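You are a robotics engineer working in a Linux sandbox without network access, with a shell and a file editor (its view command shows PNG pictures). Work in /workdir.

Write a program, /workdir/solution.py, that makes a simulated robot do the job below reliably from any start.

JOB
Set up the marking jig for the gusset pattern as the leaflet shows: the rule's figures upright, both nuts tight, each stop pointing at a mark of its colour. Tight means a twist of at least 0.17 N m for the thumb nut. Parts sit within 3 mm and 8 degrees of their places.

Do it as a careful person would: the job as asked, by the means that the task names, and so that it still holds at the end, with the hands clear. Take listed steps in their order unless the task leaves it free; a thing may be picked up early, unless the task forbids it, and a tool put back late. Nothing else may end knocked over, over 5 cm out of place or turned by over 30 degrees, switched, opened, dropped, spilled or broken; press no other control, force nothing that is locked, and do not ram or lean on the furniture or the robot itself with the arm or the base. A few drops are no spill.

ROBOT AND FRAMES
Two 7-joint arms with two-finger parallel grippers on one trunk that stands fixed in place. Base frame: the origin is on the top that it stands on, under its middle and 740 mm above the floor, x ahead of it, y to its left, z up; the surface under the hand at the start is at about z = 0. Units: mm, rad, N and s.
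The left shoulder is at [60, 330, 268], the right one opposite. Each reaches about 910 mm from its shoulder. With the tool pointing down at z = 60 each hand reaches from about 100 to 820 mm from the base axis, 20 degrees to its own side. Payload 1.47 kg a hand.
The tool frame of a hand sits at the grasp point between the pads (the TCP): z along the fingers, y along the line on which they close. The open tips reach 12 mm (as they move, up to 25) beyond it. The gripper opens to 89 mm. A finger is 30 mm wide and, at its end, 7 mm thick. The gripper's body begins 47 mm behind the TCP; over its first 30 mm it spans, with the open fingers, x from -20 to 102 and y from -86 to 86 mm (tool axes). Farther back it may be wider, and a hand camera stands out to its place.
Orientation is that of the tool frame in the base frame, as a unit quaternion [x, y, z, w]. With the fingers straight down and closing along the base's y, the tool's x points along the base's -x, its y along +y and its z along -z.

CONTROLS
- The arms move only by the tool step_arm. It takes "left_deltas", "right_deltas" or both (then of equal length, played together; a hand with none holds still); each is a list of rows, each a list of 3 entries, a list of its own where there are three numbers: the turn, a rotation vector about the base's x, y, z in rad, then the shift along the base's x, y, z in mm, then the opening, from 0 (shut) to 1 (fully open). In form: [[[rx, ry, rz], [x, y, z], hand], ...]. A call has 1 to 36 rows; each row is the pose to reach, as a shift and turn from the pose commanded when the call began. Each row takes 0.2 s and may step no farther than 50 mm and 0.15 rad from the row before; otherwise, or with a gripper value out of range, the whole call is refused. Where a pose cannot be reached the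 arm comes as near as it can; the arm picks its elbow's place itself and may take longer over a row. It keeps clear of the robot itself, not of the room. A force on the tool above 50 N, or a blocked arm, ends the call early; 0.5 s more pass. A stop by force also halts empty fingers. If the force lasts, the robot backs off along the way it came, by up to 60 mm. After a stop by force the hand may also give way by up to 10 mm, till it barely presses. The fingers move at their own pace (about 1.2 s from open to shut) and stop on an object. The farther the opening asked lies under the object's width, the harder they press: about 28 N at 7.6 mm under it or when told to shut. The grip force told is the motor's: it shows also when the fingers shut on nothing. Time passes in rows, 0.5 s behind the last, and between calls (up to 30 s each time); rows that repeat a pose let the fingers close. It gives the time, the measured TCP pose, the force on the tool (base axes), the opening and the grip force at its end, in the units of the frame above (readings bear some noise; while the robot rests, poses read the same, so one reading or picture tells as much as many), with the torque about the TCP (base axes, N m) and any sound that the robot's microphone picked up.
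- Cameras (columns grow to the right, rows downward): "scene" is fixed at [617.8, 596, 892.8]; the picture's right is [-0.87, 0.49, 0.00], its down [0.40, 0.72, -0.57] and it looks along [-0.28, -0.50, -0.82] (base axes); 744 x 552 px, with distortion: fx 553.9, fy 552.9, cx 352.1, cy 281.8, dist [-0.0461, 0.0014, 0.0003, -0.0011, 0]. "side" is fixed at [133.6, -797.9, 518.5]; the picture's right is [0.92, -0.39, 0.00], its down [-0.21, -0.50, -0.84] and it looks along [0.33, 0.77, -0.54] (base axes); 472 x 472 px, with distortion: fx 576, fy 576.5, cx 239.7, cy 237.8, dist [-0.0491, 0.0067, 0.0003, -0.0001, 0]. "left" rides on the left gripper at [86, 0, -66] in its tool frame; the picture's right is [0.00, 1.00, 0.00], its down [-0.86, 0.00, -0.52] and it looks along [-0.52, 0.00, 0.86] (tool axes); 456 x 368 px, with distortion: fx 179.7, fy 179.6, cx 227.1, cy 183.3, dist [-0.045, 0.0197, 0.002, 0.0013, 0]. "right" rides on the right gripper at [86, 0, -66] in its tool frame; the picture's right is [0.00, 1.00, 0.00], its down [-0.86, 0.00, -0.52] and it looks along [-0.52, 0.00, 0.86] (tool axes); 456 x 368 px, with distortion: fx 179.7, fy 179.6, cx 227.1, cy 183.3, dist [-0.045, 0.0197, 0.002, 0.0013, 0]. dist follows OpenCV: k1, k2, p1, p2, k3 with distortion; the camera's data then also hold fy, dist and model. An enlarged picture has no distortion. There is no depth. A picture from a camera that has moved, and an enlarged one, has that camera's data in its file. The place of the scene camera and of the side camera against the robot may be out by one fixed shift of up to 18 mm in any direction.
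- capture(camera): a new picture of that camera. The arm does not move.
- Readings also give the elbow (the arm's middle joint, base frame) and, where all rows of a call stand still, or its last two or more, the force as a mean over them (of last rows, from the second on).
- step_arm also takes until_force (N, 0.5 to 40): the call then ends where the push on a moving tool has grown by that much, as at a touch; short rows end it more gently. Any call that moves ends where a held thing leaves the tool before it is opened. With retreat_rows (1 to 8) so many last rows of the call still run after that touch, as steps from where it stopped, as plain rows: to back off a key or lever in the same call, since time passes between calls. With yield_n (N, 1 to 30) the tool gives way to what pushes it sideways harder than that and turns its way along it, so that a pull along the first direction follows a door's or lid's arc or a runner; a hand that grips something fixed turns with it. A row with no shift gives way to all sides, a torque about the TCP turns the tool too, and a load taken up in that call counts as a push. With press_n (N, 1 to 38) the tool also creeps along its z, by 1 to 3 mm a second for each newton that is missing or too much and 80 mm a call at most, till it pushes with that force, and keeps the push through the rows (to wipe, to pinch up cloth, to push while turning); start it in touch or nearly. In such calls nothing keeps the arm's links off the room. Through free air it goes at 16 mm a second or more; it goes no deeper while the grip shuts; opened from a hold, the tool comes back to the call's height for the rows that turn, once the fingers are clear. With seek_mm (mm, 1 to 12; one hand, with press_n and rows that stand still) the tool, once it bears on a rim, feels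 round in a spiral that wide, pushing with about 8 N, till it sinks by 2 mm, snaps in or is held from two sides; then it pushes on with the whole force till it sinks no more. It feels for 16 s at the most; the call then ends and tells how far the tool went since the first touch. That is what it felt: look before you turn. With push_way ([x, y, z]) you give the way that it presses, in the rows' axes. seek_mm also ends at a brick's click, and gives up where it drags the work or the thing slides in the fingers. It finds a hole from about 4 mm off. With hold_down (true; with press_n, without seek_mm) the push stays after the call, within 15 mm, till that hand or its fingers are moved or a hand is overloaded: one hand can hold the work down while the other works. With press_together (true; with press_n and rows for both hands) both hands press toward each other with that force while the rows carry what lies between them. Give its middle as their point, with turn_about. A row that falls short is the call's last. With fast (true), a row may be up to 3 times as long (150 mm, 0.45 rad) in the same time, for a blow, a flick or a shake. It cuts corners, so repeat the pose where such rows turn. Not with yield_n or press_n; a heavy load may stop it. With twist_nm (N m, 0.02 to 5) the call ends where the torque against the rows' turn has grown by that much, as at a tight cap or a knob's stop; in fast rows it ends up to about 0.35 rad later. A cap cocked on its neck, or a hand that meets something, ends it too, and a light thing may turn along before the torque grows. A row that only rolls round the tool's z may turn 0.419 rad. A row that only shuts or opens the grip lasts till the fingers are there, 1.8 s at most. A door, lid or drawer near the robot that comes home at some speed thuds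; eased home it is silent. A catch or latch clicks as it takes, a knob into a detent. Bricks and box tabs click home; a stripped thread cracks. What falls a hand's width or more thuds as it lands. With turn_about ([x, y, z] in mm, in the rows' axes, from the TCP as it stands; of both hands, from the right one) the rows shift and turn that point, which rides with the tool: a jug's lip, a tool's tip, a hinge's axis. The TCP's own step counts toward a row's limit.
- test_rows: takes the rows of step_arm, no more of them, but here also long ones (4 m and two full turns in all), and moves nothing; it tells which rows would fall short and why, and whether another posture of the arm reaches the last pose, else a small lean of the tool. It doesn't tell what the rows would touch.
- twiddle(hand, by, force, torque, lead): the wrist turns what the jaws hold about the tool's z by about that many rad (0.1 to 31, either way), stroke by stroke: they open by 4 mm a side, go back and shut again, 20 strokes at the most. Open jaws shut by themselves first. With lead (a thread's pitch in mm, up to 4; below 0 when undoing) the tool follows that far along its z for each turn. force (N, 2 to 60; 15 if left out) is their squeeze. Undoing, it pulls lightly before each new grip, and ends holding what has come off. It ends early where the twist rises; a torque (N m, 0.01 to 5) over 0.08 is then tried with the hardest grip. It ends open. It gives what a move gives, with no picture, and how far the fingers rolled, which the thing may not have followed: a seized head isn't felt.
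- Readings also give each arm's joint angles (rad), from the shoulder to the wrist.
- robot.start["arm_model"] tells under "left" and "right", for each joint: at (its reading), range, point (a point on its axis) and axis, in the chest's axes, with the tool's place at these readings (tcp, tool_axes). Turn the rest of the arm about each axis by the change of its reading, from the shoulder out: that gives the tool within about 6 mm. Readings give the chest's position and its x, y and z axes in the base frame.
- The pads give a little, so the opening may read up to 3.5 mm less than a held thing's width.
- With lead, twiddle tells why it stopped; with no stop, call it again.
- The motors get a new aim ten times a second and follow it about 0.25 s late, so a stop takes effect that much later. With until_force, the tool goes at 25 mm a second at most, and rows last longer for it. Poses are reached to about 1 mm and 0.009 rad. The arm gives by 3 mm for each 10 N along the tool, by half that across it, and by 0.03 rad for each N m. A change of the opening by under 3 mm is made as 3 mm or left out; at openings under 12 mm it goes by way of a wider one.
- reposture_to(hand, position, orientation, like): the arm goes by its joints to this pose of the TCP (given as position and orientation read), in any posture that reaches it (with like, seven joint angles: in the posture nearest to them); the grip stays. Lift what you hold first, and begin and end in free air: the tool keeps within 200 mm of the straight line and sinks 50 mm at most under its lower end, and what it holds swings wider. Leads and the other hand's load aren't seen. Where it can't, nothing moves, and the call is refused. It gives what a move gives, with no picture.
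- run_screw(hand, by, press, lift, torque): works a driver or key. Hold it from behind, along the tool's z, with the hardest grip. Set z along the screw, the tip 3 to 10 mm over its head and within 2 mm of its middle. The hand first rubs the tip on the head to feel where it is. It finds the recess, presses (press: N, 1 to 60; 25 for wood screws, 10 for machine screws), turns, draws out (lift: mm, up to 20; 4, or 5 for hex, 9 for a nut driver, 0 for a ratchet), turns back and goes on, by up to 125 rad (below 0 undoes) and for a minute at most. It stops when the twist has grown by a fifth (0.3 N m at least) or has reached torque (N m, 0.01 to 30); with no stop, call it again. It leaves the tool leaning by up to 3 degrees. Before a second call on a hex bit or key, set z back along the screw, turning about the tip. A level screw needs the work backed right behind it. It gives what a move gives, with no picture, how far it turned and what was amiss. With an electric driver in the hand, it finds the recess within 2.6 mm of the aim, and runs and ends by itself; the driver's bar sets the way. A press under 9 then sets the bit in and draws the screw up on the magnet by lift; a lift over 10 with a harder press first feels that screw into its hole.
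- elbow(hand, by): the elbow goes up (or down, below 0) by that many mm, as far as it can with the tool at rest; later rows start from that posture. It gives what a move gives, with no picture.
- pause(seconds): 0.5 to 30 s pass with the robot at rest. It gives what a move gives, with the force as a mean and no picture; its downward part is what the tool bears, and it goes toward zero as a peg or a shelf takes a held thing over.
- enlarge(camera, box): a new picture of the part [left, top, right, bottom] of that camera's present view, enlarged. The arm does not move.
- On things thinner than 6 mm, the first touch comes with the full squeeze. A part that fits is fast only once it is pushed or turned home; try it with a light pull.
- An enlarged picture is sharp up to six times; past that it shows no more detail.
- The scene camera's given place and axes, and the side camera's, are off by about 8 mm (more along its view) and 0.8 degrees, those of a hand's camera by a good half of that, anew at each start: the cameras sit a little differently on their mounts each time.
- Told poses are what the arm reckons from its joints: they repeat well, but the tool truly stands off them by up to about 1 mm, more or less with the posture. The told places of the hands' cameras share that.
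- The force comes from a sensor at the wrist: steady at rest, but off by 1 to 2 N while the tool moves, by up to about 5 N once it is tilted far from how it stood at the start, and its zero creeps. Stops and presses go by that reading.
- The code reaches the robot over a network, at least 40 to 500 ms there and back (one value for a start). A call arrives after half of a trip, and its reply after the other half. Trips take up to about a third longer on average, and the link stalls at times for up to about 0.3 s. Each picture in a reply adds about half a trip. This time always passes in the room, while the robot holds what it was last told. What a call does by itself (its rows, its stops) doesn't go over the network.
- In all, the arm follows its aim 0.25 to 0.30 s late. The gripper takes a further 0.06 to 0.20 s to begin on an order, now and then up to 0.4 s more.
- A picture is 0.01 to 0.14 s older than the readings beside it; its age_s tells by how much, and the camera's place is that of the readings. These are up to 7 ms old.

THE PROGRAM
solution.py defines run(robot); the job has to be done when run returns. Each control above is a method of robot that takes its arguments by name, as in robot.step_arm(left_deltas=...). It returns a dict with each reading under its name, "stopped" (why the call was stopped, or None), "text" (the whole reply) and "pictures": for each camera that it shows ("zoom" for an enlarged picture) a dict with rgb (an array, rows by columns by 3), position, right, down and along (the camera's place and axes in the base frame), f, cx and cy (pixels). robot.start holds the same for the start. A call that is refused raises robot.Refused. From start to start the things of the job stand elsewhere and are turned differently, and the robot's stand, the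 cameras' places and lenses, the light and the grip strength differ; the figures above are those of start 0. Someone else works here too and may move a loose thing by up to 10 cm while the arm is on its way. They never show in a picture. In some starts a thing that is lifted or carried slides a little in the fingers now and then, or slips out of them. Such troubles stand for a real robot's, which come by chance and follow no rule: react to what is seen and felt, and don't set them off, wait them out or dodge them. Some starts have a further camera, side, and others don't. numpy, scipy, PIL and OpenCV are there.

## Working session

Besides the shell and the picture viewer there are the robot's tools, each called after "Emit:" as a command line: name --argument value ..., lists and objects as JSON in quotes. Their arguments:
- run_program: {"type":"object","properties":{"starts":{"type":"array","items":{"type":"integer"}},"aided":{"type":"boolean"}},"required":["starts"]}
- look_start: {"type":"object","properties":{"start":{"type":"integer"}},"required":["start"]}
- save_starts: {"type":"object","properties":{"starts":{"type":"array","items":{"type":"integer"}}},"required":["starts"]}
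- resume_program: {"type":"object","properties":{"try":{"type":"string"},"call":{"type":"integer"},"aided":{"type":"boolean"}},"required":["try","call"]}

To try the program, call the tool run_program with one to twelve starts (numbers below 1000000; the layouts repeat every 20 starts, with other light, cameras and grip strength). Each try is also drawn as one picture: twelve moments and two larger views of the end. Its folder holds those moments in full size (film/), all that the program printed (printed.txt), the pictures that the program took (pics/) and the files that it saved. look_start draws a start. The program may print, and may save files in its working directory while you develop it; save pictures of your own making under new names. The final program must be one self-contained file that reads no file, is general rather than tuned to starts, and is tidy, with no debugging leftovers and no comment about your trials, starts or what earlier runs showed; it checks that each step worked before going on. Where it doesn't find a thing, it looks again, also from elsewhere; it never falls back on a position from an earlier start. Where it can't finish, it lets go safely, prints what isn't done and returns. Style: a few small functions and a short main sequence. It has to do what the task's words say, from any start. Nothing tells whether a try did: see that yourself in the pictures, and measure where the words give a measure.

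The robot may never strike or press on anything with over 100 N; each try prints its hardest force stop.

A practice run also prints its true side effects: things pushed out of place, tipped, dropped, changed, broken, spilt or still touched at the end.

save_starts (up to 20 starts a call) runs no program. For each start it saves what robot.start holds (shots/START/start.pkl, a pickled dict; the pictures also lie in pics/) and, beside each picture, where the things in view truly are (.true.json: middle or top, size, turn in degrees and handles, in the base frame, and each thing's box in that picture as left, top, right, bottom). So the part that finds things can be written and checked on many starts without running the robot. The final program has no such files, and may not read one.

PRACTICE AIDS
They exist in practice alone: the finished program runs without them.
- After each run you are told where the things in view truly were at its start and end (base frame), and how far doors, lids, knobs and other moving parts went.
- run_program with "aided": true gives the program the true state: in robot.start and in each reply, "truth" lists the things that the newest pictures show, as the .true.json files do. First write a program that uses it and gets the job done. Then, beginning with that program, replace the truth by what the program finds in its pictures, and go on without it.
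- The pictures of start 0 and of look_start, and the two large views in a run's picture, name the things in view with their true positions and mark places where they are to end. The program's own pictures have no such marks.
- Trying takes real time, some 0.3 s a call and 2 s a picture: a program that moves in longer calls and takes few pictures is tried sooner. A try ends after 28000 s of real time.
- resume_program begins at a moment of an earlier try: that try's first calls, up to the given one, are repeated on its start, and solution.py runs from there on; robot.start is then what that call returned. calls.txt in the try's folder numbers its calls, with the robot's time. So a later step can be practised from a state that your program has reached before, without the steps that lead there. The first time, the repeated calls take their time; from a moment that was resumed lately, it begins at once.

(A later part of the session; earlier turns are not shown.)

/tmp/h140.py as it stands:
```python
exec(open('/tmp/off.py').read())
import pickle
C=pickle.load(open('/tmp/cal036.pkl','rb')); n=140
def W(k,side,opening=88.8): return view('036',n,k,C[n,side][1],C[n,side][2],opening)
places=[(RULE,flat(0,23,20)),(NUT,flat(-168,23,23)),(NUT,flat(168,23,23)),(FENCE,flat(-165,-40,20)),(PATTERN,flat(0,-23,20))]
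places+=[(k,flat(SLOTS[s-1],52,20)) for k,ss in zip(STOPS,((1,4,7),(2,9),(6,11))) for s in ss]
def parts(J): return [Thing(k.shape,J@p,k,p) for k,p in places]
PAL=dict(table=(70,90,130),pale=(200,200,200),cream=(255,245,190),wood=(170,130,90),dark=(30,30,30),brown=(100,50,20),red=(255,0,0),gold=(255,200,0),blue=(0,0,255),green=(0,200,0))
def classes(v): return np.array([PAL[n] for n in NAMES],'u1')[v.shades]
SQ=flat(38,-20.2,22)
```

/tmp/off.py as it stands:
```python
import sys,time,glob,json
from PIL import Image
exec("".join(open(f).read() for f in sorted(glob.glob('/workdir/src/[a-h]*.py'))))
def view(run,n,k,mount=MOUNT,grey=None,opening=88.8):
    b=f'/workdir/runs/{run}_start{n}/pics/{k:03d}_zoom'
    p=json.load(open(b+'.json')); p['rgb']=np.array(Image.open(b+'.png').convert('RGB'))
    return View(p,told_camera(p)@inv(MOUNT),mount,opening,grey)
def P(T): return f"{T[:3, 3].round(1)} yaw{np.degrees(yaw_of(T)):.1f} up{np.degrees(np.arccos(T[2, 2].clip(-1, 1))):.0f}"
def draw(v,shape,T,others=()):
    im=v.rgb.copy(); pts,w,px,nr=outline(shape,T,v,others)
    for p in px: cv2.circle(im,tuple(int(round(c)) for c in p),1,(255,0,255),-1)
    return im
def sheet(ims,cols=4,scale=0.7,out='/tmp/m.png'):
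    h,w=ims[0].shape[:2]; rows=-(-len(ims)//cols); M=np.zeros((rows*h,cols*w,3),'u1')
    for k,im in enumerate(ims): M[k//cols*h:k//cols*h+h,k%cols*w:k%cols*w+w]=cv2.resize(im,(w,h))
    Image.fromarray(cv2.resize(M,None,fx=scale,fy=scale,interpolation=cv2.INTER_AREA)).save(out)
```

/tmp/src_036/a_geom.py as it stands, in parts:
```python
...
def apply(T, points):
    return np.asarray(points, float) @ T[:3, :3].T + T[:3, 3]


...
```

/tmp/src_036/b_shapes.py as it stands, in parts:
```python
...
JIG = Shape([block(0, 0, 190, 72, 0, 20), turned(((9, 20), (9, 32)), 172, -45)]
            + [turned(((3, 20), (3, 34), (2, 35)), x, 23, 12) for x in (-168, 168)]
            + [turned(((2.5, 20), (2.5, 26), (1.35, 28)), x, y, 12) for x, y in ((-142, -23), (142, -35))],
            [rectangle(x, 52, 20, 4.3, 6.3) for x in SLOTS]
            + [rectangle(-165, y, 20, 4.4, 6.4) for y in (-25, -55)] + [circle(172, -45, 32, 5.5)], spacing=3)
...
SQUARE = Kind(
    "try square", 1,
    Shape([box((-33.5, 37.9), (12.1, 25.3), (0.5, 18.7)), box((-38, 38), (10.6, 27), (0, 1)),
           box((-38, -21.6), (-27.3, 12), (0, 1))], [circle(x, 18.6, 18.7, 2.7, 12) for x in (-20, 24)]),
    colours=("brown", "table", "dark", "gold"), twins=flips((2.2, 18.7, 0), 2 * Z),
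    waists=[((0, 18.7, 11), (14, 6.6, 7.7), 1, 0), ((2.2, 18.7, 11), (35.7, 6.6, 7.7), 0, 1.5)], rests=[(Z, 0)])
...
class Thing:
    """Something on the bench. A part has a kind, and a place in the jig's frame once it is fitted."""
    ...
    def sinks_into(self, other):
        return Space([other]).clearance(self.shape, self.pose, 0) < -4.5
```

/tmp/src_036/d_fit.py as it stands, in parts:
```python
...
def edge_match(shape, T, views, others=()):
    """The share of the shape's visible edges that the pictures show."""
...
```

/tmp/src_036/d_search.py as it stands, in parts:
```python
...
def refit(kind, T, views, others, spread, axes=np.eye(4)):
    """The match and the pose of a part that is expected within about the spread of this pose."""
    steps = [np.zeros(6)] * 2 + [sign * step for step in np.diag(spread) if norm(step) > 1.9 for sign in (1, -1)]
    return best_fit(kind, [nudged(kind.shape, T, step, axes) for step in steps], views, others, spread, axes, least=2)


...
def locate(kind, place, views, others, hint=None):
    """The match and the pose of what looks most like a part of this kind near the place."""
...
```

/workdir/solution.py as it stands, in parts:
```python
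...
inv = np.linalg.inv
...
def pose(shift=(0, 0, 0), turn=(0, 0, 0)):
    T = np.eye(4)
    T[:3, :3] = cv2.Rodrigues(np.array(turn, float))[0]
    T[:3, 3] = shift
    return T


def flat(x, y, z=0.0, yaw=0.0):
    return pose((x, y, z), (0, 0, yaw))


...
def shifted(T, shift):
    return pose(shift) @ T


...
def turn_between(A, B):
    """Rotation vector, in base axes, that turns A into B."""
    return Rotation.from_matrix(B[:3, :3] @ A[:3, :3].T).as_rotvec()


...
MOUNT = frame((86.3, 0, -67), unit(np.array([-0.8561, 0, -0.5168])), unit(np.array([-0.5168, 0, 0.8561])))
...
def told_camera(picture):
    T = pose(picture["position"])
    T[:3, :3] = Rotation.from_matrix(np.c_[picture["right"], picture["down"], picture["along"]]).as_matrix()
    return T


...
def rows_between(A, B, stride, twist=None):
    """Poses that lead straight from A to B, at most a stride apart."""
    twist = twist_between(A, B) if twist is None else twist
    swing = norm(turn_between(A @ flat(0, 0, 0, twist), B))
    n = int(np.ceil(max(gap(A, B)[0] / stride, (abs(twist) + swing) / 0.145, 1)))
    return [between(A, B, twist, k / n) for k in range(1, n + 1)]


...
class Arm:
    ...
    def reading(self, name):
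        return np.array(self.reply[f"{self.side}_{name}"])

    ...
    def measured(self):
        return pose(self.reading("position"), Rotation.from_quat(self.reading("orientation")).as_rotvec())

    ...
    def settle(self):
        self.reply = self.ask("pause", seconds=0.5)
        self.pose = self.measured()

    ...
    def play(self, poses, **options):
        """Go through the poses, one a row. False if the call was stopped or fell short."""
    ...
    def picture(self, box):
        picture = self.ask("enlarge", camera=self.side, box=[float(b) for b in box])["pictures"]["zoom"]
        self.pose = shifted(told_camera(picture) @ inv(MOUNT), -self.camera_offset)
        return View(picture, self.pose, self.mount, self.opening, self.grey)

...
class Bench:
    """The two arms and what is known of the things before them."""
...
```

View /tmp/m.png

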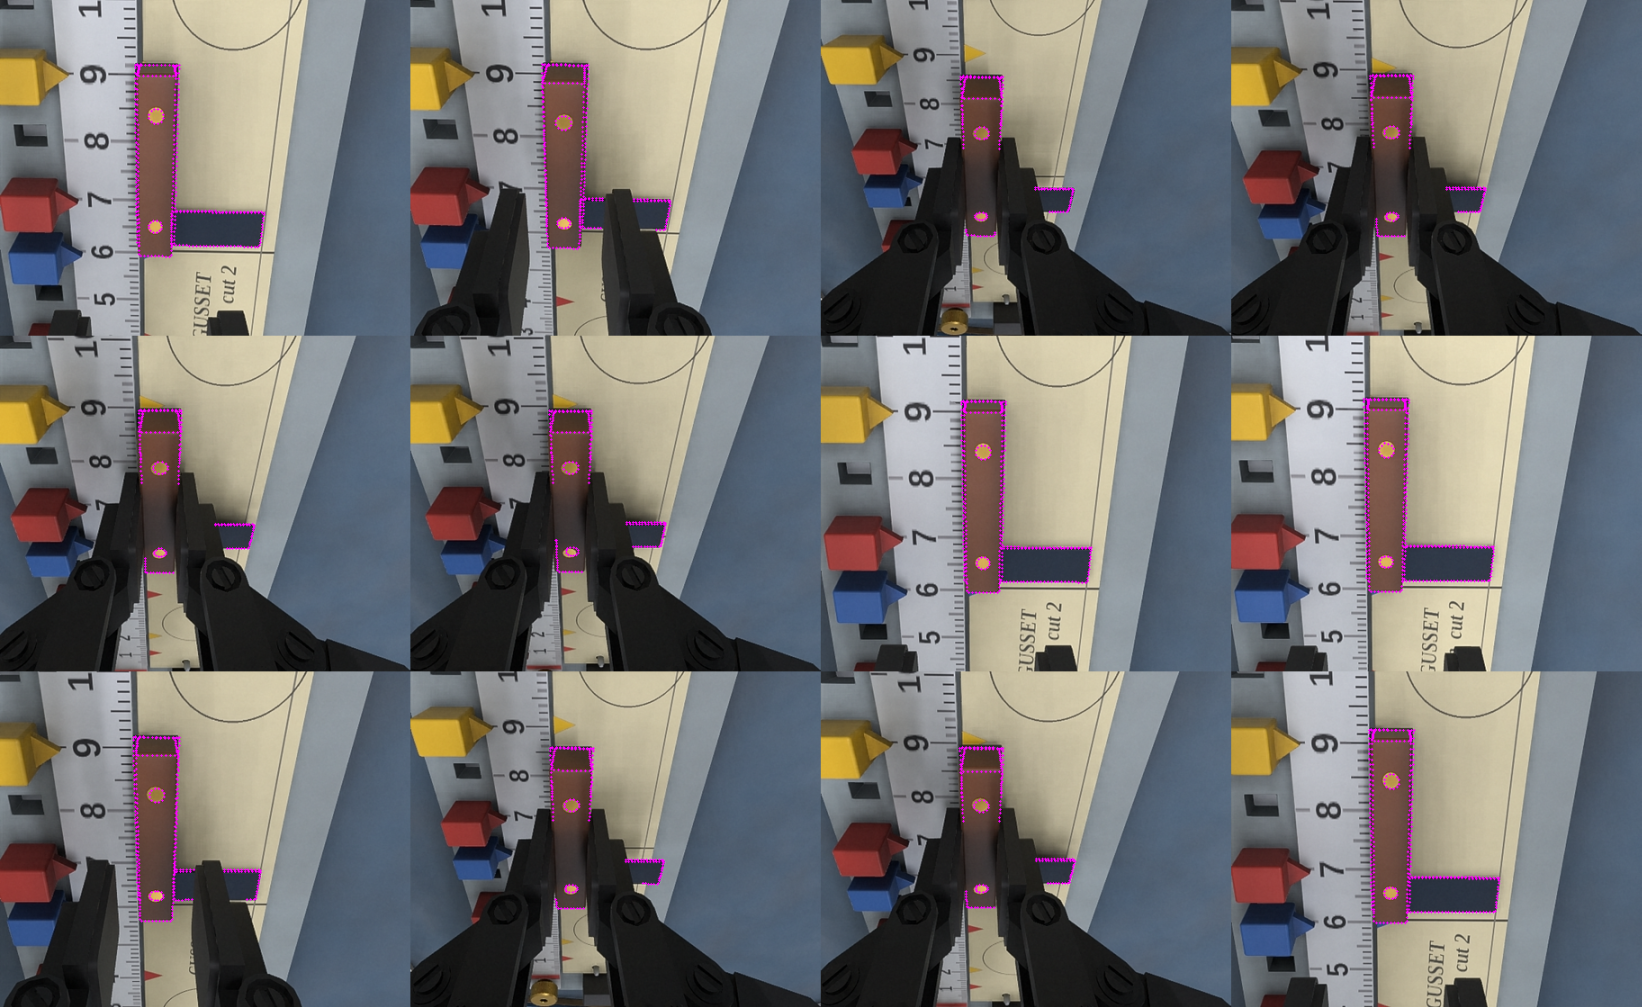

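```bash
cd /workdir; cat > /tmp/t5.py <<'E'
exec(open('/tmp/h140.py').read())
import os
calls=[l.split() for l in open('/workdir/runs/036_start140/calls.txt')]
zs=sorted(int(f.split('_')[0]) for f in os.listdir('/workdir/runs/036_start140/pics') if f.endswith('zoom.png'))
en=[c for c in calls if c[3]=='enlarge']
M={int(c[0]):z for c,z in zip(en,zs)}
line=''
for c in calls:
    i=int(c[0])
    if 745<=i<=1030:
        if i in M:
            v=W(M[i],'left')
            if v.f>250: print(line,'|',i,M[i],P(v.tool)); line=''
        else: line+=c[3][0]
E
export OMP_NUM_THREADS=1 OPENBLAS_NUM_THREADS=1; python3 /tmp/t5.py; cat /tmp/head.py; echo ------; cat /tmp/x.py; echo -----; cat src/z_dev.py; cat build.sh
```

```text
pttts | 750 809 [ 266.8 -274.2  149.2] yaw-126.7 up180
s | 752 811 [ 268.2 -274.    70.7] yaw-126.7 up180
sssts | 758 817 [397.6 -17.4  74.8] yaw-90.0 up180
s | 761 820 [398.5 -18.1  56.4] yaw-90.0 up180
s | 764 823 [398.2 -19.2  57.4] yaw-90.0 up179
s | 767 826 [398.6 -19.2  56.9] yaw-90.0 up179
spspspsss | 778 837 [400.1 -20.8 164. ] yaw-90.0 up180
ttts | 783 842 [398.6 -20.4 164.5] yaw-90.0 up178
s | 785 845 [398.5 -20.1  84.6] yaw-90.0 up178
sssts | 791 851 [397.4 -16.9  74.7] yaw-90.0 up180
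s | 794 854 [398.1 -17.6  56.8] yaw-89.9 up180
s | 797 857 [398.1 -18.5  56.6] yaw-89.9 up180
s | 800 860 [399.6 -18.3  56.4] yaw-90.4 up180
ssppspspsss | 813 873 [400.4 -20.7 164.9] yaw-90.0 up179
ttts | 818 878 [400.2 -19.6 163.6] yaw-89.5 up179
s | 820 880 [400.1 -20.5  83.8] yaw-90.0 up180
sssts | 826 886 [397.9 -17.2  74.3] yaw-90.0 up180
s | 829 889 [398.6 -18.2  55.7] yaw-89.5 up180
spspspsss | 840 900 [400.3 -21.1 163.8] yaw-90.0 up180
ttts | 845 905 [400.3 -14.  165.2] yaw-89.9 up176
sp | 848 908 [398.7 -15.9  85.3] yaw-89.3 up176
sssts | 854 915 [399.  -16.9  76.1] yaw-90.1 up180
s | 857 918 [398.5 -13.4  57. ] yaw-90.0 up176
spspspspsss | 870 931 [402.2 -12.6 164.1] yaw-90.0 up175
ttts | 875 936 [398.2 -13.9 164.1] yaw-90.0 up177
s | 877 938 [398.5 -15.8  84.1] yaw-90.0 up177
sssts | 883 944 [398.8 -16.4  74.2] yaw-89.5 up180
s | 886 947 [398.  -14.6  55. ] yaw-89.8 up176
spspspspsss | 899 960 [401.2 -14.1 162.5] yaw-90.1 up176
ttts | 904 965 [400.  -19.7 163.5] yaw-90.0 up180
s | 906 967 [400.1 -19.8  84.2] yaw-90.0 up180
sssts | 912 973 [397.7 -17.4  73.9] yaw-89.5 up180
s | 915 977 [398.8 -17.8  55.6] yaw-90.0 up179
spspspsss | 926 988 [400.7 -19.3 163.4] yaw-90.3 up180
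ttts | 931 993 [399.2 -19.9 163.3] yaw-89.9 up180
s | 933 995 [399.8 -19.8  83.1] yaw-89.4 up180
sssts | 939 1001 [398.1 -16.8  75. ] yaw-89.9 up179
s | 942 1004 [398.9 -17.5  56.7] yaw-89.9 up179
spspspspssss | 956 1018 [401.2 -20.9 163.6] yaw-90.0 up179
ttts | 961 1023 [400.6 -19.6 164.2] yaw-90.0 up180
s | 963 1025 [400.3 -19.8  83. ] yaw-89.5 up179
sssts | 969 1031 [398.  -17.2  75.5] yaw-90.0 up180
s | 972 1034 [398.1 -14.8  53.9] yaw-90.0 up180
s | 975 1037 [398.  -15.7  53.8] yaw-89.4 up179
sppspspsss | 987 1050 [400.  -19.1 165.5] yaw-89.5 up179
ts | 990 1053 [420.1 253.1 377.3] yaw-0.1 up180
 | 991 1054 [420.  253.1 377.1] yaw-0.1 up180
 | 992 1055 [420.  253.1 377.1] yaw-0.1 up180
 | 993 1056 [420.  253.1 377.1] yaw-0.1 up180
tsprpepts | 1003 1066 [ 419.4 -249.4  380. ] yaw-0.1 up180
 | 1004 1067 [ 419.3 -249.4  380. ] yaw-0.1 up180
 | 1005 1068 [ 419.3 -249.3  380. ] yaw-0.1 up180
 | 1006 1069 [ 419.4 -249.4  380. ] yaw-0.1 up180
ts | 1009 1072 [ 280.1 -355.9  244.3] yaw-116.5 up180
 | 1010 1073 [ 280.1 -355.9  244.3] yaw-116.5 up180
 | 1011 1074 [ 280.1 -355.9  244.3] yaw-116.5 up180
ts | 1014 1077 [ 345.6 -313.   244.2] yaw3.2 up180
 | 1015 1078 [ 345.6 -313.1  244.3] yaw3.2 up180
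 | 1016 1079 [ 345.6 -313.1  244.3] yaw3.2 up180
ts | 1019 1082 [ 275.8 -277.4  244.6] yaw123.5 up180
 | 1020 1083 [ 275.8 -277.3  244.5] yaw123.5 up180
 | 1021 1084 [ 275.7 -277.3  244.5] yaw123.5 up180
ts | 1025 1088 [400.7 -36.6 181.2] yaw-77.2 up180
ts | 1029 1092 [408.5  -9.  179.9] yaw42.5 up180
# experiment harness: resume with the bench restored from a run's log
import os, pickle
exec("".join(open('/workdir/src/'+f).read() for f in sorted(os.listdir('/workdir/src')) if f.endswith('.py')))
_full_run=run
KK={k.name:k for k in KINDS}
def restore(robot,run_,n,call):
    import json
    LOG=pickle.load(open(f'/workdir/runs/{run_}_start{n}/log.pkl','rb'))
    s0=[e for e in LOG if e[0]=='start']
    s0=s0[0][1] if s0 else pickle.load(open(f'/workdir/shots/{n%20}/start.pkl','rb'))
    spy=_Spy(robot); now=dict(robot.start); spy.start=s0; _S['n']=call
    b=Bench(spy); st=[e for e in LOG if e[0]=='state' and e[1]<=call][-1]; s=st[2]; b.top=st[3]
    s=s[(run_ if "run_" in dir() else run)>"025":]; b.jig=Thing(JIG,s[2][1]); b.set_leaflet(s[3][1]); b.trays=[Thing(LEFT_TRAY,s[4][1]),Thing(RIGHT_TRAY,s[5][1])]
    b.parts=[Thing(KK[k].shape,T,KK[k],pl) for k,T,pl in s[6:]]
    vs=[m for e in LOG if e[0]=='locate' for m in e[4]]
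    for arm in b.arms:
        m=max(vs,key=lambda m:m['tool'][1,3]*arm.outward); arm.mount,arm.grey=m['mount'],m['grey']
        arm.settle(); arm.asked=min(arm.opening,OPEN); arm.parked=abs(arm.pose[1,3])>590 and arm.pose[2,3]>270
    return b
def true(name): return [(t['centre'],t['yaw'],t.get('tilt')) for t in _S['truth'] if name in t['name']]
def run(robot):
    try: experiment(robot)
    except Exception: _say(_tb.format_exc()); raise
    finally: _pk.dump(_LOG, open("log.pkl", "wb"))
------
def rebuilt(robot,n,call):
    S=pickle.load(open(f'/workdir/state{n}.pkl','rb'))
    spy=_Spy(robot); spy.start=pickle.load(open(f'/workdir/shots/{n}/start.pkl','rb')); _S['n']=call
    b=Bench(spy); b.top=S['top']; b.jig=Thing(JIG,S['J']); b.set_leaflet(S['leaf'])
    b.trays=[Thing(LEFT_TRAY,S['trays'][0]),Thing(RIGHT_TRAY,S['trays'][1])]
    places=[(RULE,flat(0,23,20)),(NUT,flat(-168,23,23)),(NUT,flat(168,23,23)),(FENCE,flat(-165,-40,20)),(PATTERN,flat(0,-23,20)),(SQUARE,flat(38,-20.2,22)),(WEIGHT,flat(-85,-27,22)),(WEIGHT,flat(108,-27,22))]
    places+=[(k,flat(SLOTS[s-1],52,20)) for k,ss in zip(STOPS,((1,4,7),(2,9),(6,11))) for s in ss]
    b.parts=[Thing(k.shape,S['J']@p,k,p) for k,p in places]
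    for arm in b.arms:
        arm.mount,arm.grey=S['cam'][arm.side]
        arm.settle(); arm.asked=min(arm.opening,OPEN); arm.parked=abs(arm.pose[1,3])>590 and arm.pose[2,3]>270
    return b
def experiment(robot):
    b=rebuilt(robot,129,710)
    persist(b, put_in_place, PENCIL, flat(172, -45, 6))
    persist(b, recheck)
    for arm in b.arms: park(b,arm)
-----


# ================================================================ DEV ONLY
import pickle as _pk, time as _tm, traceback as _tb
_F = open("dev.txt", "w", buffering=1); _LOG = []; _S = {"n": 0, "t": 0, "truth": [], "bench": None}
def _say(*a): print(f"[{_S['n']:4d} {_S['t']:6.0f}]", *a, file=_F)
class _Spy:
    def __init__(s, r): s.r, s.start, s.Refused = r, r.start, r.Refused
    def __getattr__(s, name):
        def call(**k):
            _S["n"] += 1
            try: r = getattr(s.r, name)(**k)
            except s.r.Refused as e: _say("REFUSED", name, str(e)[:200]); raise
            _S["t"] = r.get("time_s", _S["t"])
            if r.get("truth"): _S["truth"] = r["truth"]
            side = k.get("hand") or ("left" if "left_deltas" in k else "right")
            if r.get("stopped") or r.get("sound") or r.get("sounds"):
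                _say("   stop", name, side, str(r.get("stopped"))[:110], r.get(side + "_position"), r.get(side + "_contact_force"), r.get("sound") or r.get("sounds") or "")
            if name == "test_rows":
                for key in r:
                    if "fall short" in key: _say("   test", key[:5], len(k[side + "_deltas"]), str(r[key])[:130])
            return r
        return call
def _p(T): return f"{T[:3, 3].round(1)} yaw{np.degrees(yaw_of(T)):.1f} up{np.degrees(np.arccos(T[2, 2].clip(-1, 1))):.1f}"
def _tr(kind, T):
    c = apply(T, kind.shape.centre); w = kind.name.split()
    ts = [t for t in _S["truth"] if all(x in t["name"] for x in w)]
    if not ts: return ""
    t = min(ts, key=lambda t: norm(c - t["centre"])); e = c - t["centre"]
    return f"| err {e.round(1)} tyaw {t['yaw']} ttilt {t.get('tilt')}" if norm(e) < 30 else "| no truth near"
def _vs(views): return [dict(id=v.id, f=v.f, centre=v.centre, tool=v.tool, mount=v.mount, opening=v.opening, grey=v.grey) for v in views]
def _os(others): return [(o.kind.name if o.kind else [k for k, v in globals().items() if v is o.shape][0], o.pose) for o in others]
def _wrap(name, after=None, before=None, owner=None):
    f = getattr(owner, name) if owner else globals()[name]
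    def g(*a, **k):
        if before: before(*a, **k)
        t = _tm.process_time()
        try: r = f(*a, **k)
        except Trouble as e:
            if not getattr(e, "said", 0): e.said = 1; _say("TROUBLE in", name, e)
            raise
        if after: after(r, _tm.process_time() - t, *a, **k)
        return r
    setattr(owner, name, g) if owner else globals().__setitem__(name, g)
_wrap("picture", lambda v, dt, *a: setattr(v, "id", _S["n"]), owner=Arm)
_depth = [0]
def _refit(r, dt, kind, T, views, others, spread, axes=None):
    if _depth[0]: return
    _LOG.append(("refit", _S["n"], kind.name, T, _vs(views), _os(others), spread, axes, r))
    _say(f"   see {kind.name} m{r[0]:.2f} d{(r[1][:3, 3] - T[:3, 3]).round(1)} a{gap(T, r[1])[1]:.1f} {_p(r[1])}", _tr(kind, r[1]))
_wrap("refit", _refit)
def _locate(r, dt, kind, place, views, others, hint=None):
    _depth[0] = 0; _LOG.append(("locate", _S["n"], kind.name, place, _vs(views), _os(others), hint, r))
    _say(f"   locate {kind.name} at {place.round()} m{r[0]:.2f} {_p(r[1])} {dt:.1f}s", _tr(kind, r[1]))
_wrap("locate", _locate, lambda *a: _depth.__setitem__(0, 1))
def _leg(leg, dt, *a):
    if not leg: return _say("NO LEG", a[1].name, f"{dt:.1f}s")
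    g = leg.grasp
    _say(f"LEG {leg.take.part.kind.name} {leg.arm.side} from {_p(leg.take.pose)} w{g.width:.1f}/{g.opening:.0f} gc{g.cost:.1f} lean{lean_of(leg.take.pose @ g.pose):.0f}>{lean_of(leg.give.pose @ g.pose):.0f} str {leg.take.strain(leg.arm):.1f} {leg.give.strain(leg.arm):.1f} tight {leg.take.tightness(g):.1f} {leg.give.tightness(g):.1f}", "SEAT" if leg.give.place is not None else "REST", _p(leg.give.pose), f"{dt:.1f}s")
_wrap("plan_move", _leg)
_wrap("plan_push", lambda r, dt, *a: _say("PUSH", r[0].side, _p(r[1].pose), _p(r[2]), r[3].round()))
_wrap("go_home", lambda r, dt, arm: _say("HOME", arm.side, _p(arm.pose)), owner=Arm)
def _state(b): return [(o.kind.name if o.kind else None, o.pose, o.place) for o in b.things()]
_wrap("choose_leg", None, lambda b, *a: _LOG.append(("state", _S["n"], _state(b), b.top)))
_wrap("feel", lambda r, dt, arm, goal, *a: r > 0.01 and _say(f"   feel short {r:.1f} at {arm.pose[:3, 3].round(1)} F{arm.reading('contact_force')}"), owner=Arm)
_wrap("play", lambda r, dt, arm, poses, **k: not r and not k and _say(f"   PLAY failed {arm.side} {np.round(gap(arm.pose, poses[-1]), 1)} q{arm.reading('joint angles').round(2)}"), owner=Arm)
_wrap("grip", lambda r, dt, arm, w: _say(f"   grip {w:.1f} -> {arm.opening} {arm.reading('gripper_force')}N F{arm.reading('contact_force')} at {arm.pose[:3, 3].round(1)} q{arm.reading('joint angles').round(1)}"), owner=Arm)
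_wrap("raise_elbow", lambda r, dt, arm: _say(f"   elbow {arm.side} q{arm.reading('joint angles').round(1)} {arm.reading('elbow')}"), owner=Arm)
_wrap("stroke", lambda r, dt, arm, *a: _say(f"   stroke {a[1]:.1f} {r} {arm.pose[:3, 3].round(1)}"), owner=Arm)
_wrap("set_camera", lambda r, dt, b, arm, *a: _say("camera", arm.side, r, _p(b.jig.pose), (inv(MOUNT) @ arm.mount)[:3, 3].round(1)))
_wrap("seek", lambda r, dt, arm: _say(f"   SEEK {arm.pose[:3, 3].round(1)} F{arm.reading('contact_force')}"), owner=Arm)
_wrap("true_up", lambda r, dt, arm, goal: _say(f"   trued {(arm.pose - goal)[:3, 3].round(1)}"))
_wrap("resurvey", lambda r, dt, b, *a: _say("RESURVEY", _p(b.jig.pose), [_p(t.pose) for t in b.trays]))
_wrap("move_jig", None, lambda b, T: _say(f"   jig d{(T[:3, 3] - b.jig.pose[:3, 3]).round(1)} a{gap(T, b.jig.pose)[1]:.2f}"), owner=Bench)
_wrap("search", lambda r, dt, b, *a: _say("searched; missing", [k.name for k in b.missing()], "leaflet", _p(b.leaflet.pose), "trays", [_p(t.pose) for t in b.trays]))
_wrap("put_in_place", lambda r, dt, b, kind, place: _say(f"PLACED {kind.name} off {offset(kind, r.pose, b.jig.pose @ place):.1f}"))
_wrap("lay_pattern", lambda r, dt, b: _say("marks", {k.name: (v / 25.4 + 6).round() for k, v in r.items()}))
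_wrap("plan_strokes", lambda r, dt, *a: _say("STROKES", r[0].side, round(r[2], 2)))
_wrap("disturbed", lambda r, dt, b: _say("disturbed", [p.kind.name for p in r]))
for _n in ("take", "deliver", "move", "screw_on", "go", "look_from", "survey", "recheck", "take_stock"): _wrap(_n)
_run = run
def run(robot):
    _LOG.append(("start", {k: v for k, v in robot.start.items() if k not in ("truth",)}))
    try: _run(_Spy(robot))
    except Exception: _say(_tb.format_exc()); raise
    finally: _pk.dump(_LOG, open("log.pkl", "wb"))
#!/bin/bash
# final build (no dev tail)
cd /workdir; python - <<'PY'
import glob
text = "".join(open(f).read() for f in sorted(glob.glob("src/[a-h]*.py")))
open("solution.py", "w").write(text.rstrip() + "\n")
PY
```

```bash
cd /workdir; cat > /tmp/x2.py <<'E'
def experiment(robot):
    b=Bench(robot)
    for arm in b.arms:
        cam=told_camera(arm.lens)
        print(arm.side,'start offset world',arm.camera_offset.round(2),'rot',np.degrees(turn_between(arm.pose,cam@inv(MOUNT))).round(2))
        T0=arm.pose
        for yaw,lean in ((0,0),(90,0),(-90,0),(0,30)):
            goal=flat(*T0[:3,3],np.radians(yaw))@pose(turn=(np.radians(lean),0,0))@pose(-T0[:3,3])@T0
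            arm.play(rows_between(arm.pose,goal,30)); arm.settle(); m=arm.measured()
            arm.picture([100,100,200,200])
            print('  ',yaw,lean,'pic-meas world',(arm.pose-m)[:3,3].round(2),'rot',np.degrees(turn_between(m,arm.pose)).round(2))
        arm.play(rows_between(arm.pose,T0,30))
E
cat /tmp/head.py /tmp/x2.py > solution.py
```

```text
(no output)
```

Emit:
run_program --starts '[140,143,132]'

```text
start 140: the program ran to its end; ended at 46 s after 27 calls; force stops 0; side effects: none; picture: runs/037_start140/film.png
truly, at the start (base frame, mm): marking jig middle [400.0, 20.0, 18.0], turned -90.0 degrees; gusset pattern middle [425.0, 448.0, 22.0], turned -9.0 degrees; inch rule middle [414.0, 371.0, 23.0], turned -9.0 degrees; end fence middle [385.0, 315.0, 24.0], turned -99.0 degrees; short pencil middle [296.0, 328.0, 61.0], turned -99.0 degrees; try square middle [253.0, -263.0, 17.0], turned -127.0 degrees; brass weight middle [250.0, -348.0, 25.0], turned -103.0 degrees; brass weight middle [347.0, -285.0, 25.0], turned -66.0 degrees; red notch stop middle [413.0, -289.0, 25.0], turned -93.0 degrees; yellow notch stop middle [519.0, -257.0, 23.0], turned -72.0 degrees; red notch stop middle [514.0, -400.0, 21.0], turned 177.0 degrees; blue notch stop middle [416.0, -239.0, 25.0], turned -93.0 degrees; red notch stop middle [489.0, -293.0, 25.0], turned -93.0 degrees; yellow notch stop middle [441.0, -369.0, 15.0], turned 145.0 degrees; blue notch stop middle [524.0, -343.0, 23.0], turned 143.0 degrees; thumb nut middle [474.0, 301.0, 20.0], turned -99.0 degrees
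truly, at the end (base frame, mm): marking jig middle [400.0, 20.0, 18.0], turned -90.0 degrees; gusset pattern middle [425.0, 448.0, 22.0], turned -9.0 degrees; inch rule middle [414.0, 371.0, 23.0], turned -9.0 degrees; end fence middle [385.0, 315.0, 24.0], turned -99.0 degrees; short pencil middle [296.0, 328.0, 61.0], turned -99.0 degrees; try square middle [253.0, -263.0, 17.0], turned -127.0 degrees; brass weight middle [250.0, -348.0, 25.0], turned -103.0 degrees; brass weight middle [347.0, -285.0, 25.0], turned -66.0 degrees; red notch stop middle [413.0, -289.0, 25.0], turned -93.0 degrees; yellow notch stop middle [519.0, -257.0, 23.0], turned -72.0 degrees; red notch stop middle [514.0, -400.0, 21.0], turned 177.0 degrees; blue notch stop middle [416.0, -239.0, 25.0], turned -93.0 degrees; red notch stop middle [489.0, -293.0, 25.0], turned -93.0 degrees; yellow notch stop middle [441.0, -369.0, 15.0], turned 145.0 degrees; blue notch stop middle [524.0, -343.0, 23.0], turned 143.0 degrees; thumb nut middle [474.0, 301.0, 20.0], turned -99.0 degrees
left start offset world [-2.28  1.09 -2.27] rot [ 0.   -0.02  0.06]
   0 0 pic-meas world [-0.1  -0.13  0.  ] rot [ 0.01 -0.02  0.04]
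   90 0 pic-meas world [ 2.1  -2.19 -0.02] rot [ 0.   -0.07 -0.02]
   -90 0 pic-meas world [ 1.83  1.64 -0.19] rot [-0.05  0.04  0.06]
   0 30 pic-meas world [0.32 0.82 0.33] rot [ 0.05 -0.06  0.03]
right start offset world [-0.29  0.1  -0.29] rot [-0.07 -0.01  0.03]
   0 0 pic-meas world [0.01 0.   0.01] rot [-0.07 -0.01  0.03]
   90 0 pic-meas world [-0.09 -0.31  0.18] rot [-0.    0.11  0.08]
   -90 0 pic-meas world [0.09 0.13 0.14] rot [0.01 0.03 0.03]
   0 30 pic-meas world [-0.12  0.23  0.16] rot [-0.05  0.1  -0.03]

start 143: the program ran to its end; ended at 41 s after 28 calls; force stops 0; side effects: none; picture: runs/037_start143/film.png
truly, at the start (base frame, mm): marking jig middle [363.0, 258.0, 18.0], turned 2.0 degrees; gusset pattern middle [337.0, 600.0, 22.0], turned 0.0 degrees; inch rule middle [336.0, 522.0, 23.0], turned 0.0 degrees; end fence middle [316.0, 462.0, 24.0], turned -90.0 degrees; short pencil middle [226.0, 462.0, 61.0], turned -90.0 degrees; try square middle [248.0, -90.0, 17.0], turned 0.0 degrees; brass weight middle [418.0, -167.0, 25.0], turned 116.0 degrees; brass weight middle [325.0, -177.0, 25.0], turned 9.0 degrees; red notch stop middle [337.0, -51.0, 23.0], turned 180.0 degrees; yellow notch stop middle [429.0, 12.0, 23.0], turned -162.0 degrees; red notch stop middle [529.0, -209.0, 8.0], turned 6.0 degrees; blue notch stop middle [349.0, -16.0, 15.0], turned 4.0 degrees; red notch stop middle [424.0, -35.0, 15.0], turned -15.0 degrees; yellow notch stop middle [402.0, -109.0, 25.0], turned -80.0 degrees; blue notch stop middle [564.0, -78.0, 8.0], turned 67.0 degrees; thumb nut middle [406.0, 461.0, 20.0], turned -90.0 degrees
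truly, at the end (base frame, mm): marking jig middle [363.0, 258.0, 18.0], turned 2.0 degrees; gusset pattern middle [337.0, 600.0, 22.0], turned 0.0 degrees; inch rule middle [336.0, 522.0, 23.0], turned 0.0 degrees; end fence middle [316.0, 462.0, 24.0], turned -90.0 degrees; short pencil middle [226.0, 462.0, 61.0], turned -90.0 degrees; try square middle [248.0, -90.0, 17.0], turned 0.0 degrees; brass weight middle [418.0, -167.0, 25.0], turned 116.0 degrees; brass weight middle [325.0, -177.0, 25.0], turned 9.0 degrees; red notch stop middle [337.0, -51.0, 23.0], turned 180.0 degrees; yellow notch stop middle [429.0, 12.0, 23.0], turned -162.0 degrees; red notch stop middle [529.0, -209.0, 8.0], turned 6.0 degrees; blue notch stop middle [349.0, -16.0, 15.0], turned 4.0 degrees; red notch stop middle [424.0, -35.0, 15.0], turned -15.0 degrees; yellow notch stop middle [402.0, -109.0, 25.0], turned -80.0 degrees; blue notch stop middle [564.0, -78.0, 8.0], turned 67.0 degrees; thumb nut middle [406.0, 461.0, 20.0], turned -90.0 degrees
left start offset world [ 0.89  0.22 -0.95] rot [-0.05 -0.05  0.07]
   0 0 pic-meas world [0. 0. 0.] rot [-0.05 -0.05  0.08]
   90 0 pic-meas world [-0.09 -0.09 -0.15] rot [-0.03 -0.05 -0.03]
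   -90 0 pic-meas world [0.02 0.02 0.12] rot [ 0.01 -0.01  0.05]
   0 30 pic-meas world [-0.25  0.42  0.04] rot [-0.01 -0.02 -0.02]
right start offset world [ 1.77  0.   -3.02] rot [0.01 0.03 0.04]
   0 0 pic-meas world [ 0.  -0.1  0.1] rot [0.01 0.03 0.04]
   90 0 pic-meas world [-1.42  1.69  0.41] rot [ 0.01 -0.03  0.11]
   -90 0 pic-meas world [-1.9  -1.18 -0.05] rot [-0.01 -0.03 -0.01]
   0 30 pic-meas world [-0.36  2.    0.51] rot [-0.03 -0.06 -0.05]

start 132: the program ran to its end; ended at 39 s after 26 calls; force stops 0; side effects: none; picture: runs/037_start132/film.png
truly, at the start (base frame, mm): marking jig middle [316.0, 57.0, 18.0], turned 180.0 degrees; gusset pattern middle [373.0, 388.0, 22.0], turned 3.0 degrees; inch rule middle [377.0, 310.0, 23.0], turned 3.0 degrees; end fence middle [360.0, 249.0, 24.0], turned -87.0 degrees; short pencil middle [271.0, 244.0, 61.0], turned -87.0 degrees; try square middle [216.0, -297.0, 17.0], turned -81.0 degrees; brass weight middle [227.0, -398.0, 25.0], turned -81.0 degrees; brass weight middle [400.0, -283.0, 25.0], turned 164.0 degrees; red notch stop middle [287.0, -265.0, 23.0], turned -157.0 degrees; yellow notch stop middle [407.0, -197.0, 27.0], turned 27.0 degrees; red notch stop middle [407.0, -389.0, 23.0], turned 112.0 degrees; blue notch stop middle [343.0, -215.0, 23.0], turned -74.0 degrees; red notch stop middle [456.0, -232.0, 23.0], turned -100.0 degrees; yellow notch stop middle [361.0, -383.0, 23.0], turned 28.0 degrees; blue notch stop middle [425.0, -346.0, 23.0], turned 111.0 degrees; thumb nut middle [450.0, 254.0, 20.0], turned -87.0 degrees
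truly, at the end (base frame, mm): marking jig middle [316.0, 57.0, 18.0], turned 180.0 degrees; gusset pattern middle [373.0, 388.0, 22.0], turned 3.0 degrees; inch rule middle [377.0, 310.0, 23.0], turned 3.0 degrees; end fence middle [360.0, 249.0, 24.0], turned -87.0 degrees; short pencil middle [271.0, 244.0, 61.0], turned -87.0 degrees; try square middle [216.0, -297.0, 17.0], turned -81.0 degrees; brass weight middle [227.0, -398.0, 25.0], turned -81.0 degrees; brass weight middle [400.0, -283.0, 25.0], turned 164.0 degrees; red notch stop middle [287.0, -265.0, 23.0], turned -157.0 degrees; yellow notch stop middle [407.0, -197.0, 27.0], turned 27.0 degrees; red notch stop middle [407.0, -389.0, 23.0], turned 112.0 degrees; blue notch stop middle [343.0, -215.0, 23.0], turned -74.0 degrees; red notch stop middle [456.0, -232.0, 23.0], turned -100.0 degrees; yellow notch stop middle [361.0, -383.0, 23.0], turned 28.0 degrees; blue notch stop middle [425.0, -346.0, 23.0], turned 111.0 degrees; thumb nut middle [450.0, 254.0, 20.0], turned -87.0 degrees
left start offset world [-1.11 -0.53 -1.34] rot [-0.03  0.1  -0.06]
   0 0 pic-meas world [-0.   -0.13  0.  ] rot [-0.03  0.1  -0.09]
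   90 0 pic-meas world [ 0.48 -0.2   0.21] rot [ 0.06  0.12 -0.1 ]
   -90 0 pic-meas world [ 0.02 -0.15  0.34] rot [-0.    0.08 -0.04]
   0 30 pic-meas world [ 0.02  0.36 -0.08] rot [-0.05  0.03 -0.12]
right start offset world [-0.17 -0.25 -0.26] rot [-0.01  0.09 -0.1 ]
   0 0 pic-meas world [-0.11 -0.   -0.11] rot [-0.01  0.09 -0.1 ]
   90 0 pic-meas world [ 0.46 -0.17  0.3 ] rot [-0.    0.05 -0.08]
   -90 0 pic-meas world [-0.06 -0.13  0.45] rot [-0.08  0.16 -0.1 ]
   0 30 pic-meas world [ 0.32  0.16 -0.15] rot [-0.05  0.09 -0.06]
```

```bash
cd /workdir; cat > /tmp/x2.py <<'E'
def experiment(robot):
    b=Bench(robot)
    for arm in b.arms[:1]:
        T0=arm.pose
        for yaw in (90,-90):
            goal=flat(*T0[:3,3],np.radians(yaw))@pose(-T0[:3,3])@shifted(T0,(40,20,-30))
            arm.play(rows_between(arm.pose,goal,30)); print('reply',arm.reading('position'))
            r=robot.enlarge(camera=arm.side,box=[100,100,200,200])
            print({k:(v if k!='pictures' else {a:b for a,b in v['zoom'].items() if a!='rgb'}) for k,v in r.items()})
            arm.settle(); print('settled',arm.reading('position'))
            r=robot.enlarge(camera=arm.side,box=[100,100,200,200]); print(r['pictures']['zoom']['position'])
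        r=robot.capture(camera=arm.side); print(list(r))
E
cat /tmp/head.py /tmp/x2.py > solution.py
```

```text
(no output)
```

Emit:
run_program --starts '[140]'

```text
start 140: the program ran to its end; ended at 15 s after 10 calls; force stops 0; side effects: none; picture: runs/038_start140/film.png
truly, at the start (base frame, mm): marking jig middle [400.0, 20.0, 18.0], turned -90.0 degrees; gusset pattern middle [425.0, 448.0, 22.0], turned -9.0 degrees; inch rule middle [414.0, 371.0, 23.0], turned -9.0 degrees; end fence middle [385.0, 315.0, 24.0], turned -99.0 degrees; short pencil middle [296.0, 328.0, 61.0], turned -99.0 degrees; try square middle [253.0, -263.0, 17.0], turned -127.0 degrees; brass weight middle [250.0, -348.0, 25.0], turned -103.0 degrees; brass weight middle [347.0, -285.0, 25.0], turned -66.0 degrees; red notch stop middle [413.0, -289.0, 25.0], turned -93.0 degrees; yellow notch stop middle [519.0, -257.0, 23.0], turned -72.0 degrees; red notch stop middle [514.0, -400.0, 21.0], turned 177.0 degrees; blue notch stop middle [416.0, -239.0, 25.0], turned -93.0 degrees; red notch stop middle [489.0, -293.0, 25.0], turned -93.0 degrees; yellow notch stop middle [441.0, -369.0, 15.0], turned 145.0 degrees; blue notch stop middle [524.0, -343.0, 23.0], turned 143.0 degrees; thumb nut middle [474.0, 301.0, 20.0], turned -99.0 degrees
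truly, at the end (base frame, mm): marking jig middle [400.0, 20.0, 18.0], turned -90.0 degrees; gusset pattern middle [425.0, 448.0, 22.0], turned -9.0 degrees; inch rule middle [414.0, 371.0, 23.0], turned -9.0 degrees; end fence middle [385.0, 315.0, 24.0], turned -99.0 degrees; short pencil middle [296.0, 328.0, 61.0], turned -99.0 degrees; try square middle [253.0, -263.0, 17.0], turned -127.0 degrees; brass weight middle [250.0, -348.0, 25.0], turned -103.0 degrees; brass weight middle [347.0, -285.0, 25.0], turned -66.0 degrees; red notch stop middle [413.0, -289.0, 25.0], turned -93.0 degrees; yellow notch stop middle [519.0, -257.0, 23.0], turned -72.0 degrees; red notch stop middle [514.0, -400.0, 21.0], turned 177.0 degrees; blue notch stop middle [416.0, -239.0, 25.0], turned -93.0 degrees; red notch stop middle [489.0, -293.0, 25.0], turned -93.0 degrees; yellow notch stop middle [441.0, -369.0, 15.0], turned 145.0 degrees; blue notch stop middle [524.0, -343.0, 23.0], turned 143.0 degrees; thumb nut middle [474.0, 301.0, 20.0], turned -99.0 degrees
reply [425.5 165.4 238.5]
{'stopped': None, 'text': '3.63 times; it has an f, cx and cy of its own', '3.63 times; it has an f, cx and cy of its own': '', 'pictures': {'position': array([425.2,  77.6, 303.2]), 'right': array([-1.0e+00,  1.7e-03,  1.0e-04]), 'down': array([0.0016, 0.856 , 0.517 ]), 'along': array([ 7.00e-04,  5.17e-01, -8.56e-01]), 'f': 651.9, 'cx': 514.3, 'cy': 311.4, 'age_s': 0.029}}
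settled [425.7 165.2 238.6]
[425.2  77.5 303.2]
reply [463.2  90.7 236.8]
{'stopped': None, 'text': '3.63 times; it has an f, cx and cy of its own', '3.63 times; it has an f, cx and cy of its own': '', 'pictures': {'position': array([446.3, 178.1, 301.8]), 'right': array([ 0.9807,  0.1953, -0.0026]), 'down': array([ 0.1688, -0.8404,  0.5149]), 'along': array([ 0.0985, -0.5055, -0.8572]), 'f': 651.9, 'cx': 514.3, 'cy': 311.4, 'age_s': 0.045}}
settled [463.2  90.7 236.8]
[446.3 178.1 301.8]
['stopped', 'text', 'taken', 'pictures']
```

```bash
cd /workdir
cat > /tmp/t6.py <<'E'
exec(open('/tmp/h140.py').read())
J=C[n,'right'][0]; print(P(J))
ims=[]
for ks in ((1089,1093,1097),(1087,1091,1095),(1088,1092,1096)):
    try: vs=[W(k,'right') for k in ks]
    except Exception as e: print(e); continue
    print(ks,[round(v.f) for v in vs],[P(v.tool) for v in vs])
import os
print([f for f in sorted(os.listdir('/workdir/runs/036_start140/pics'),key=lambda f:int(f.split('_')[0])) if f.endswith('png') and 1083<int(f.split('_')[0])<1150])
E
export OMP_NUM_THREADS=1 OPENBLAS_NUM_THREADS=1; python3 /tmp/t6.py
```

```text
[399.9  20.3   0. ] yaw-89.9 up0
[Errno 2] No such file or directory: '/workdir/runs/036_start140/pics/1089_zoom.json'
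(1087, 1091, 1095) [199, 199, 199] ['[400.7 -36.6 181.1] yaw-77.3 up180', '[408.5  -9.  179.9] yaw42.5 up180', '[381.7 -15.4 181.1] yaw162.6 up180']
(1088, 1092, 1096) [591, 587, 590] ['[400.7 -36.6 181.2] yaw-77.2 up180', '[408.5  -9.  179.9] yaw42.5 up180', '[381.7 -15.4 181. ] yaw162.5 up180']
['1084_zoom.png', '1087_zoom.png', '1088_zoom.png', '1091_zoom.png', '1092_zoom.png', '1095_zoom.png', '1096_zoom.png', '1106_zoom.png', '1107_zoom.png', '1110_zoom.png', '1111_zoom.png', '1115_zoom.png', '1116_zoom.png', '1120_zoom.png', '1121_zoom.png', '1122_zoom.png', '1123_zoom.png', '1132_zoom.png', '1133_zoom.png', '1134_zoom.png', '1135_zoom.png', '1138_zoom.png', '1139_zoom.png', '1142_zoom.png', '1143_zoom.png', '1146_zoom.png', '1147_zoom.png']
```

```bash
cd /workdir; cat > /tmp/t6.py <<'E'
exec(open('/tmp/h140.py').read())
ims=[]
for ks in ((1088,1092,1096),(1139,1143,1147)):
  for side in ('right','left'):
    J=C[n,side][0]
    vs=[W(k,side) for k in ks]; o=parts(J)+[Thing(JIG,J)]
    ej=edge_match(JIG,J,[W(k-1,side) for k in ks],parts(J))
    print(ks,side,'jig edge',round(ej,2),[P(v.tool) for v in vs])
    if ej<0.45: continue
    m,T=refit(SQUARE,J@SQ,vs,o,(2,2,1,1,1,2)); print('  refit',round(m,2),P(inv(J)@T),'edge',edge_match(SQUARE.shape,T,vs,o), [p.kind.name for p in parts(J) if Thing(SQUARE.shape,T,SQUARE).sinks_into(p)])
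    plan_pt=apply(J@SQ,(2,18.7,-2))
    m2,T2=locate(SQUARE,plan_pt,vs,o); print('  locate',round(m2,2),P(inv(J)@T2),[p.kind.name for p in parts(J) if Thing(SQUARE.shape,T2,SQUARE).sinks_into(p)])
    ims+=[draw(v,SQUARE.shape,T2,o) for v in vs]+[classes(vs[0])]
sheet(ims,4,0.9)
E
export OMP_NUM_THREADS=1 OPENBLAS_NUM_THREADS=1; python3 /tmp/t6.py
```

```text
(1088, 1092, 1096) right jig edge 0.82 ['[400.7 -36.6 181.2] yaw-77.2 up180', '[408.5  -9.  179.9] yaw42.5 up180', '[381.7 -15.4 181. ] yaw162.5 up180']
  refit 0.79 [ 38.7 -18.9  22.7] yaw0.2 up0 edge 0.8474770548614626 []
  locate 0.35 [19.8 19.8 34.5] yaw53.2 up90 ['rule', 'pattern']
(1088, 1092, 1096) left jig edge 0.35 ['[400.7 -36.6 181.2] yaw-77.2 up180', '[408.5  -9.  179.9] yaw42.5 up180', '[381.7 -15.4 181. ] yaw162.5 up180']
(1139, 1143, 1147) right jig edge 0.83 ['[413.7 -34.  181.1] yaw-58.3 up180', '[413.1  -6.4 180.5] yaw61.9 up180', '[388.1 -22.  180.5] yaw-178.3 up180']
  refit 0.81 [ 38.9 -18.9  22.7] yaw0.2 up0 edge 0.8722913244486472 []
  locate 0.3 [ 7.  44.2 67.6] yaw-103.5 up89 []
(1139, 1143, 1147) left jig edge 0.3 ['[413.7 -34.  181.1] yaw-58.3 up180', '[413.1  -6.4 180.5] yaw61.9 up180', '[388.1 -22.  180.5] yaw-178.3 up180']
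```

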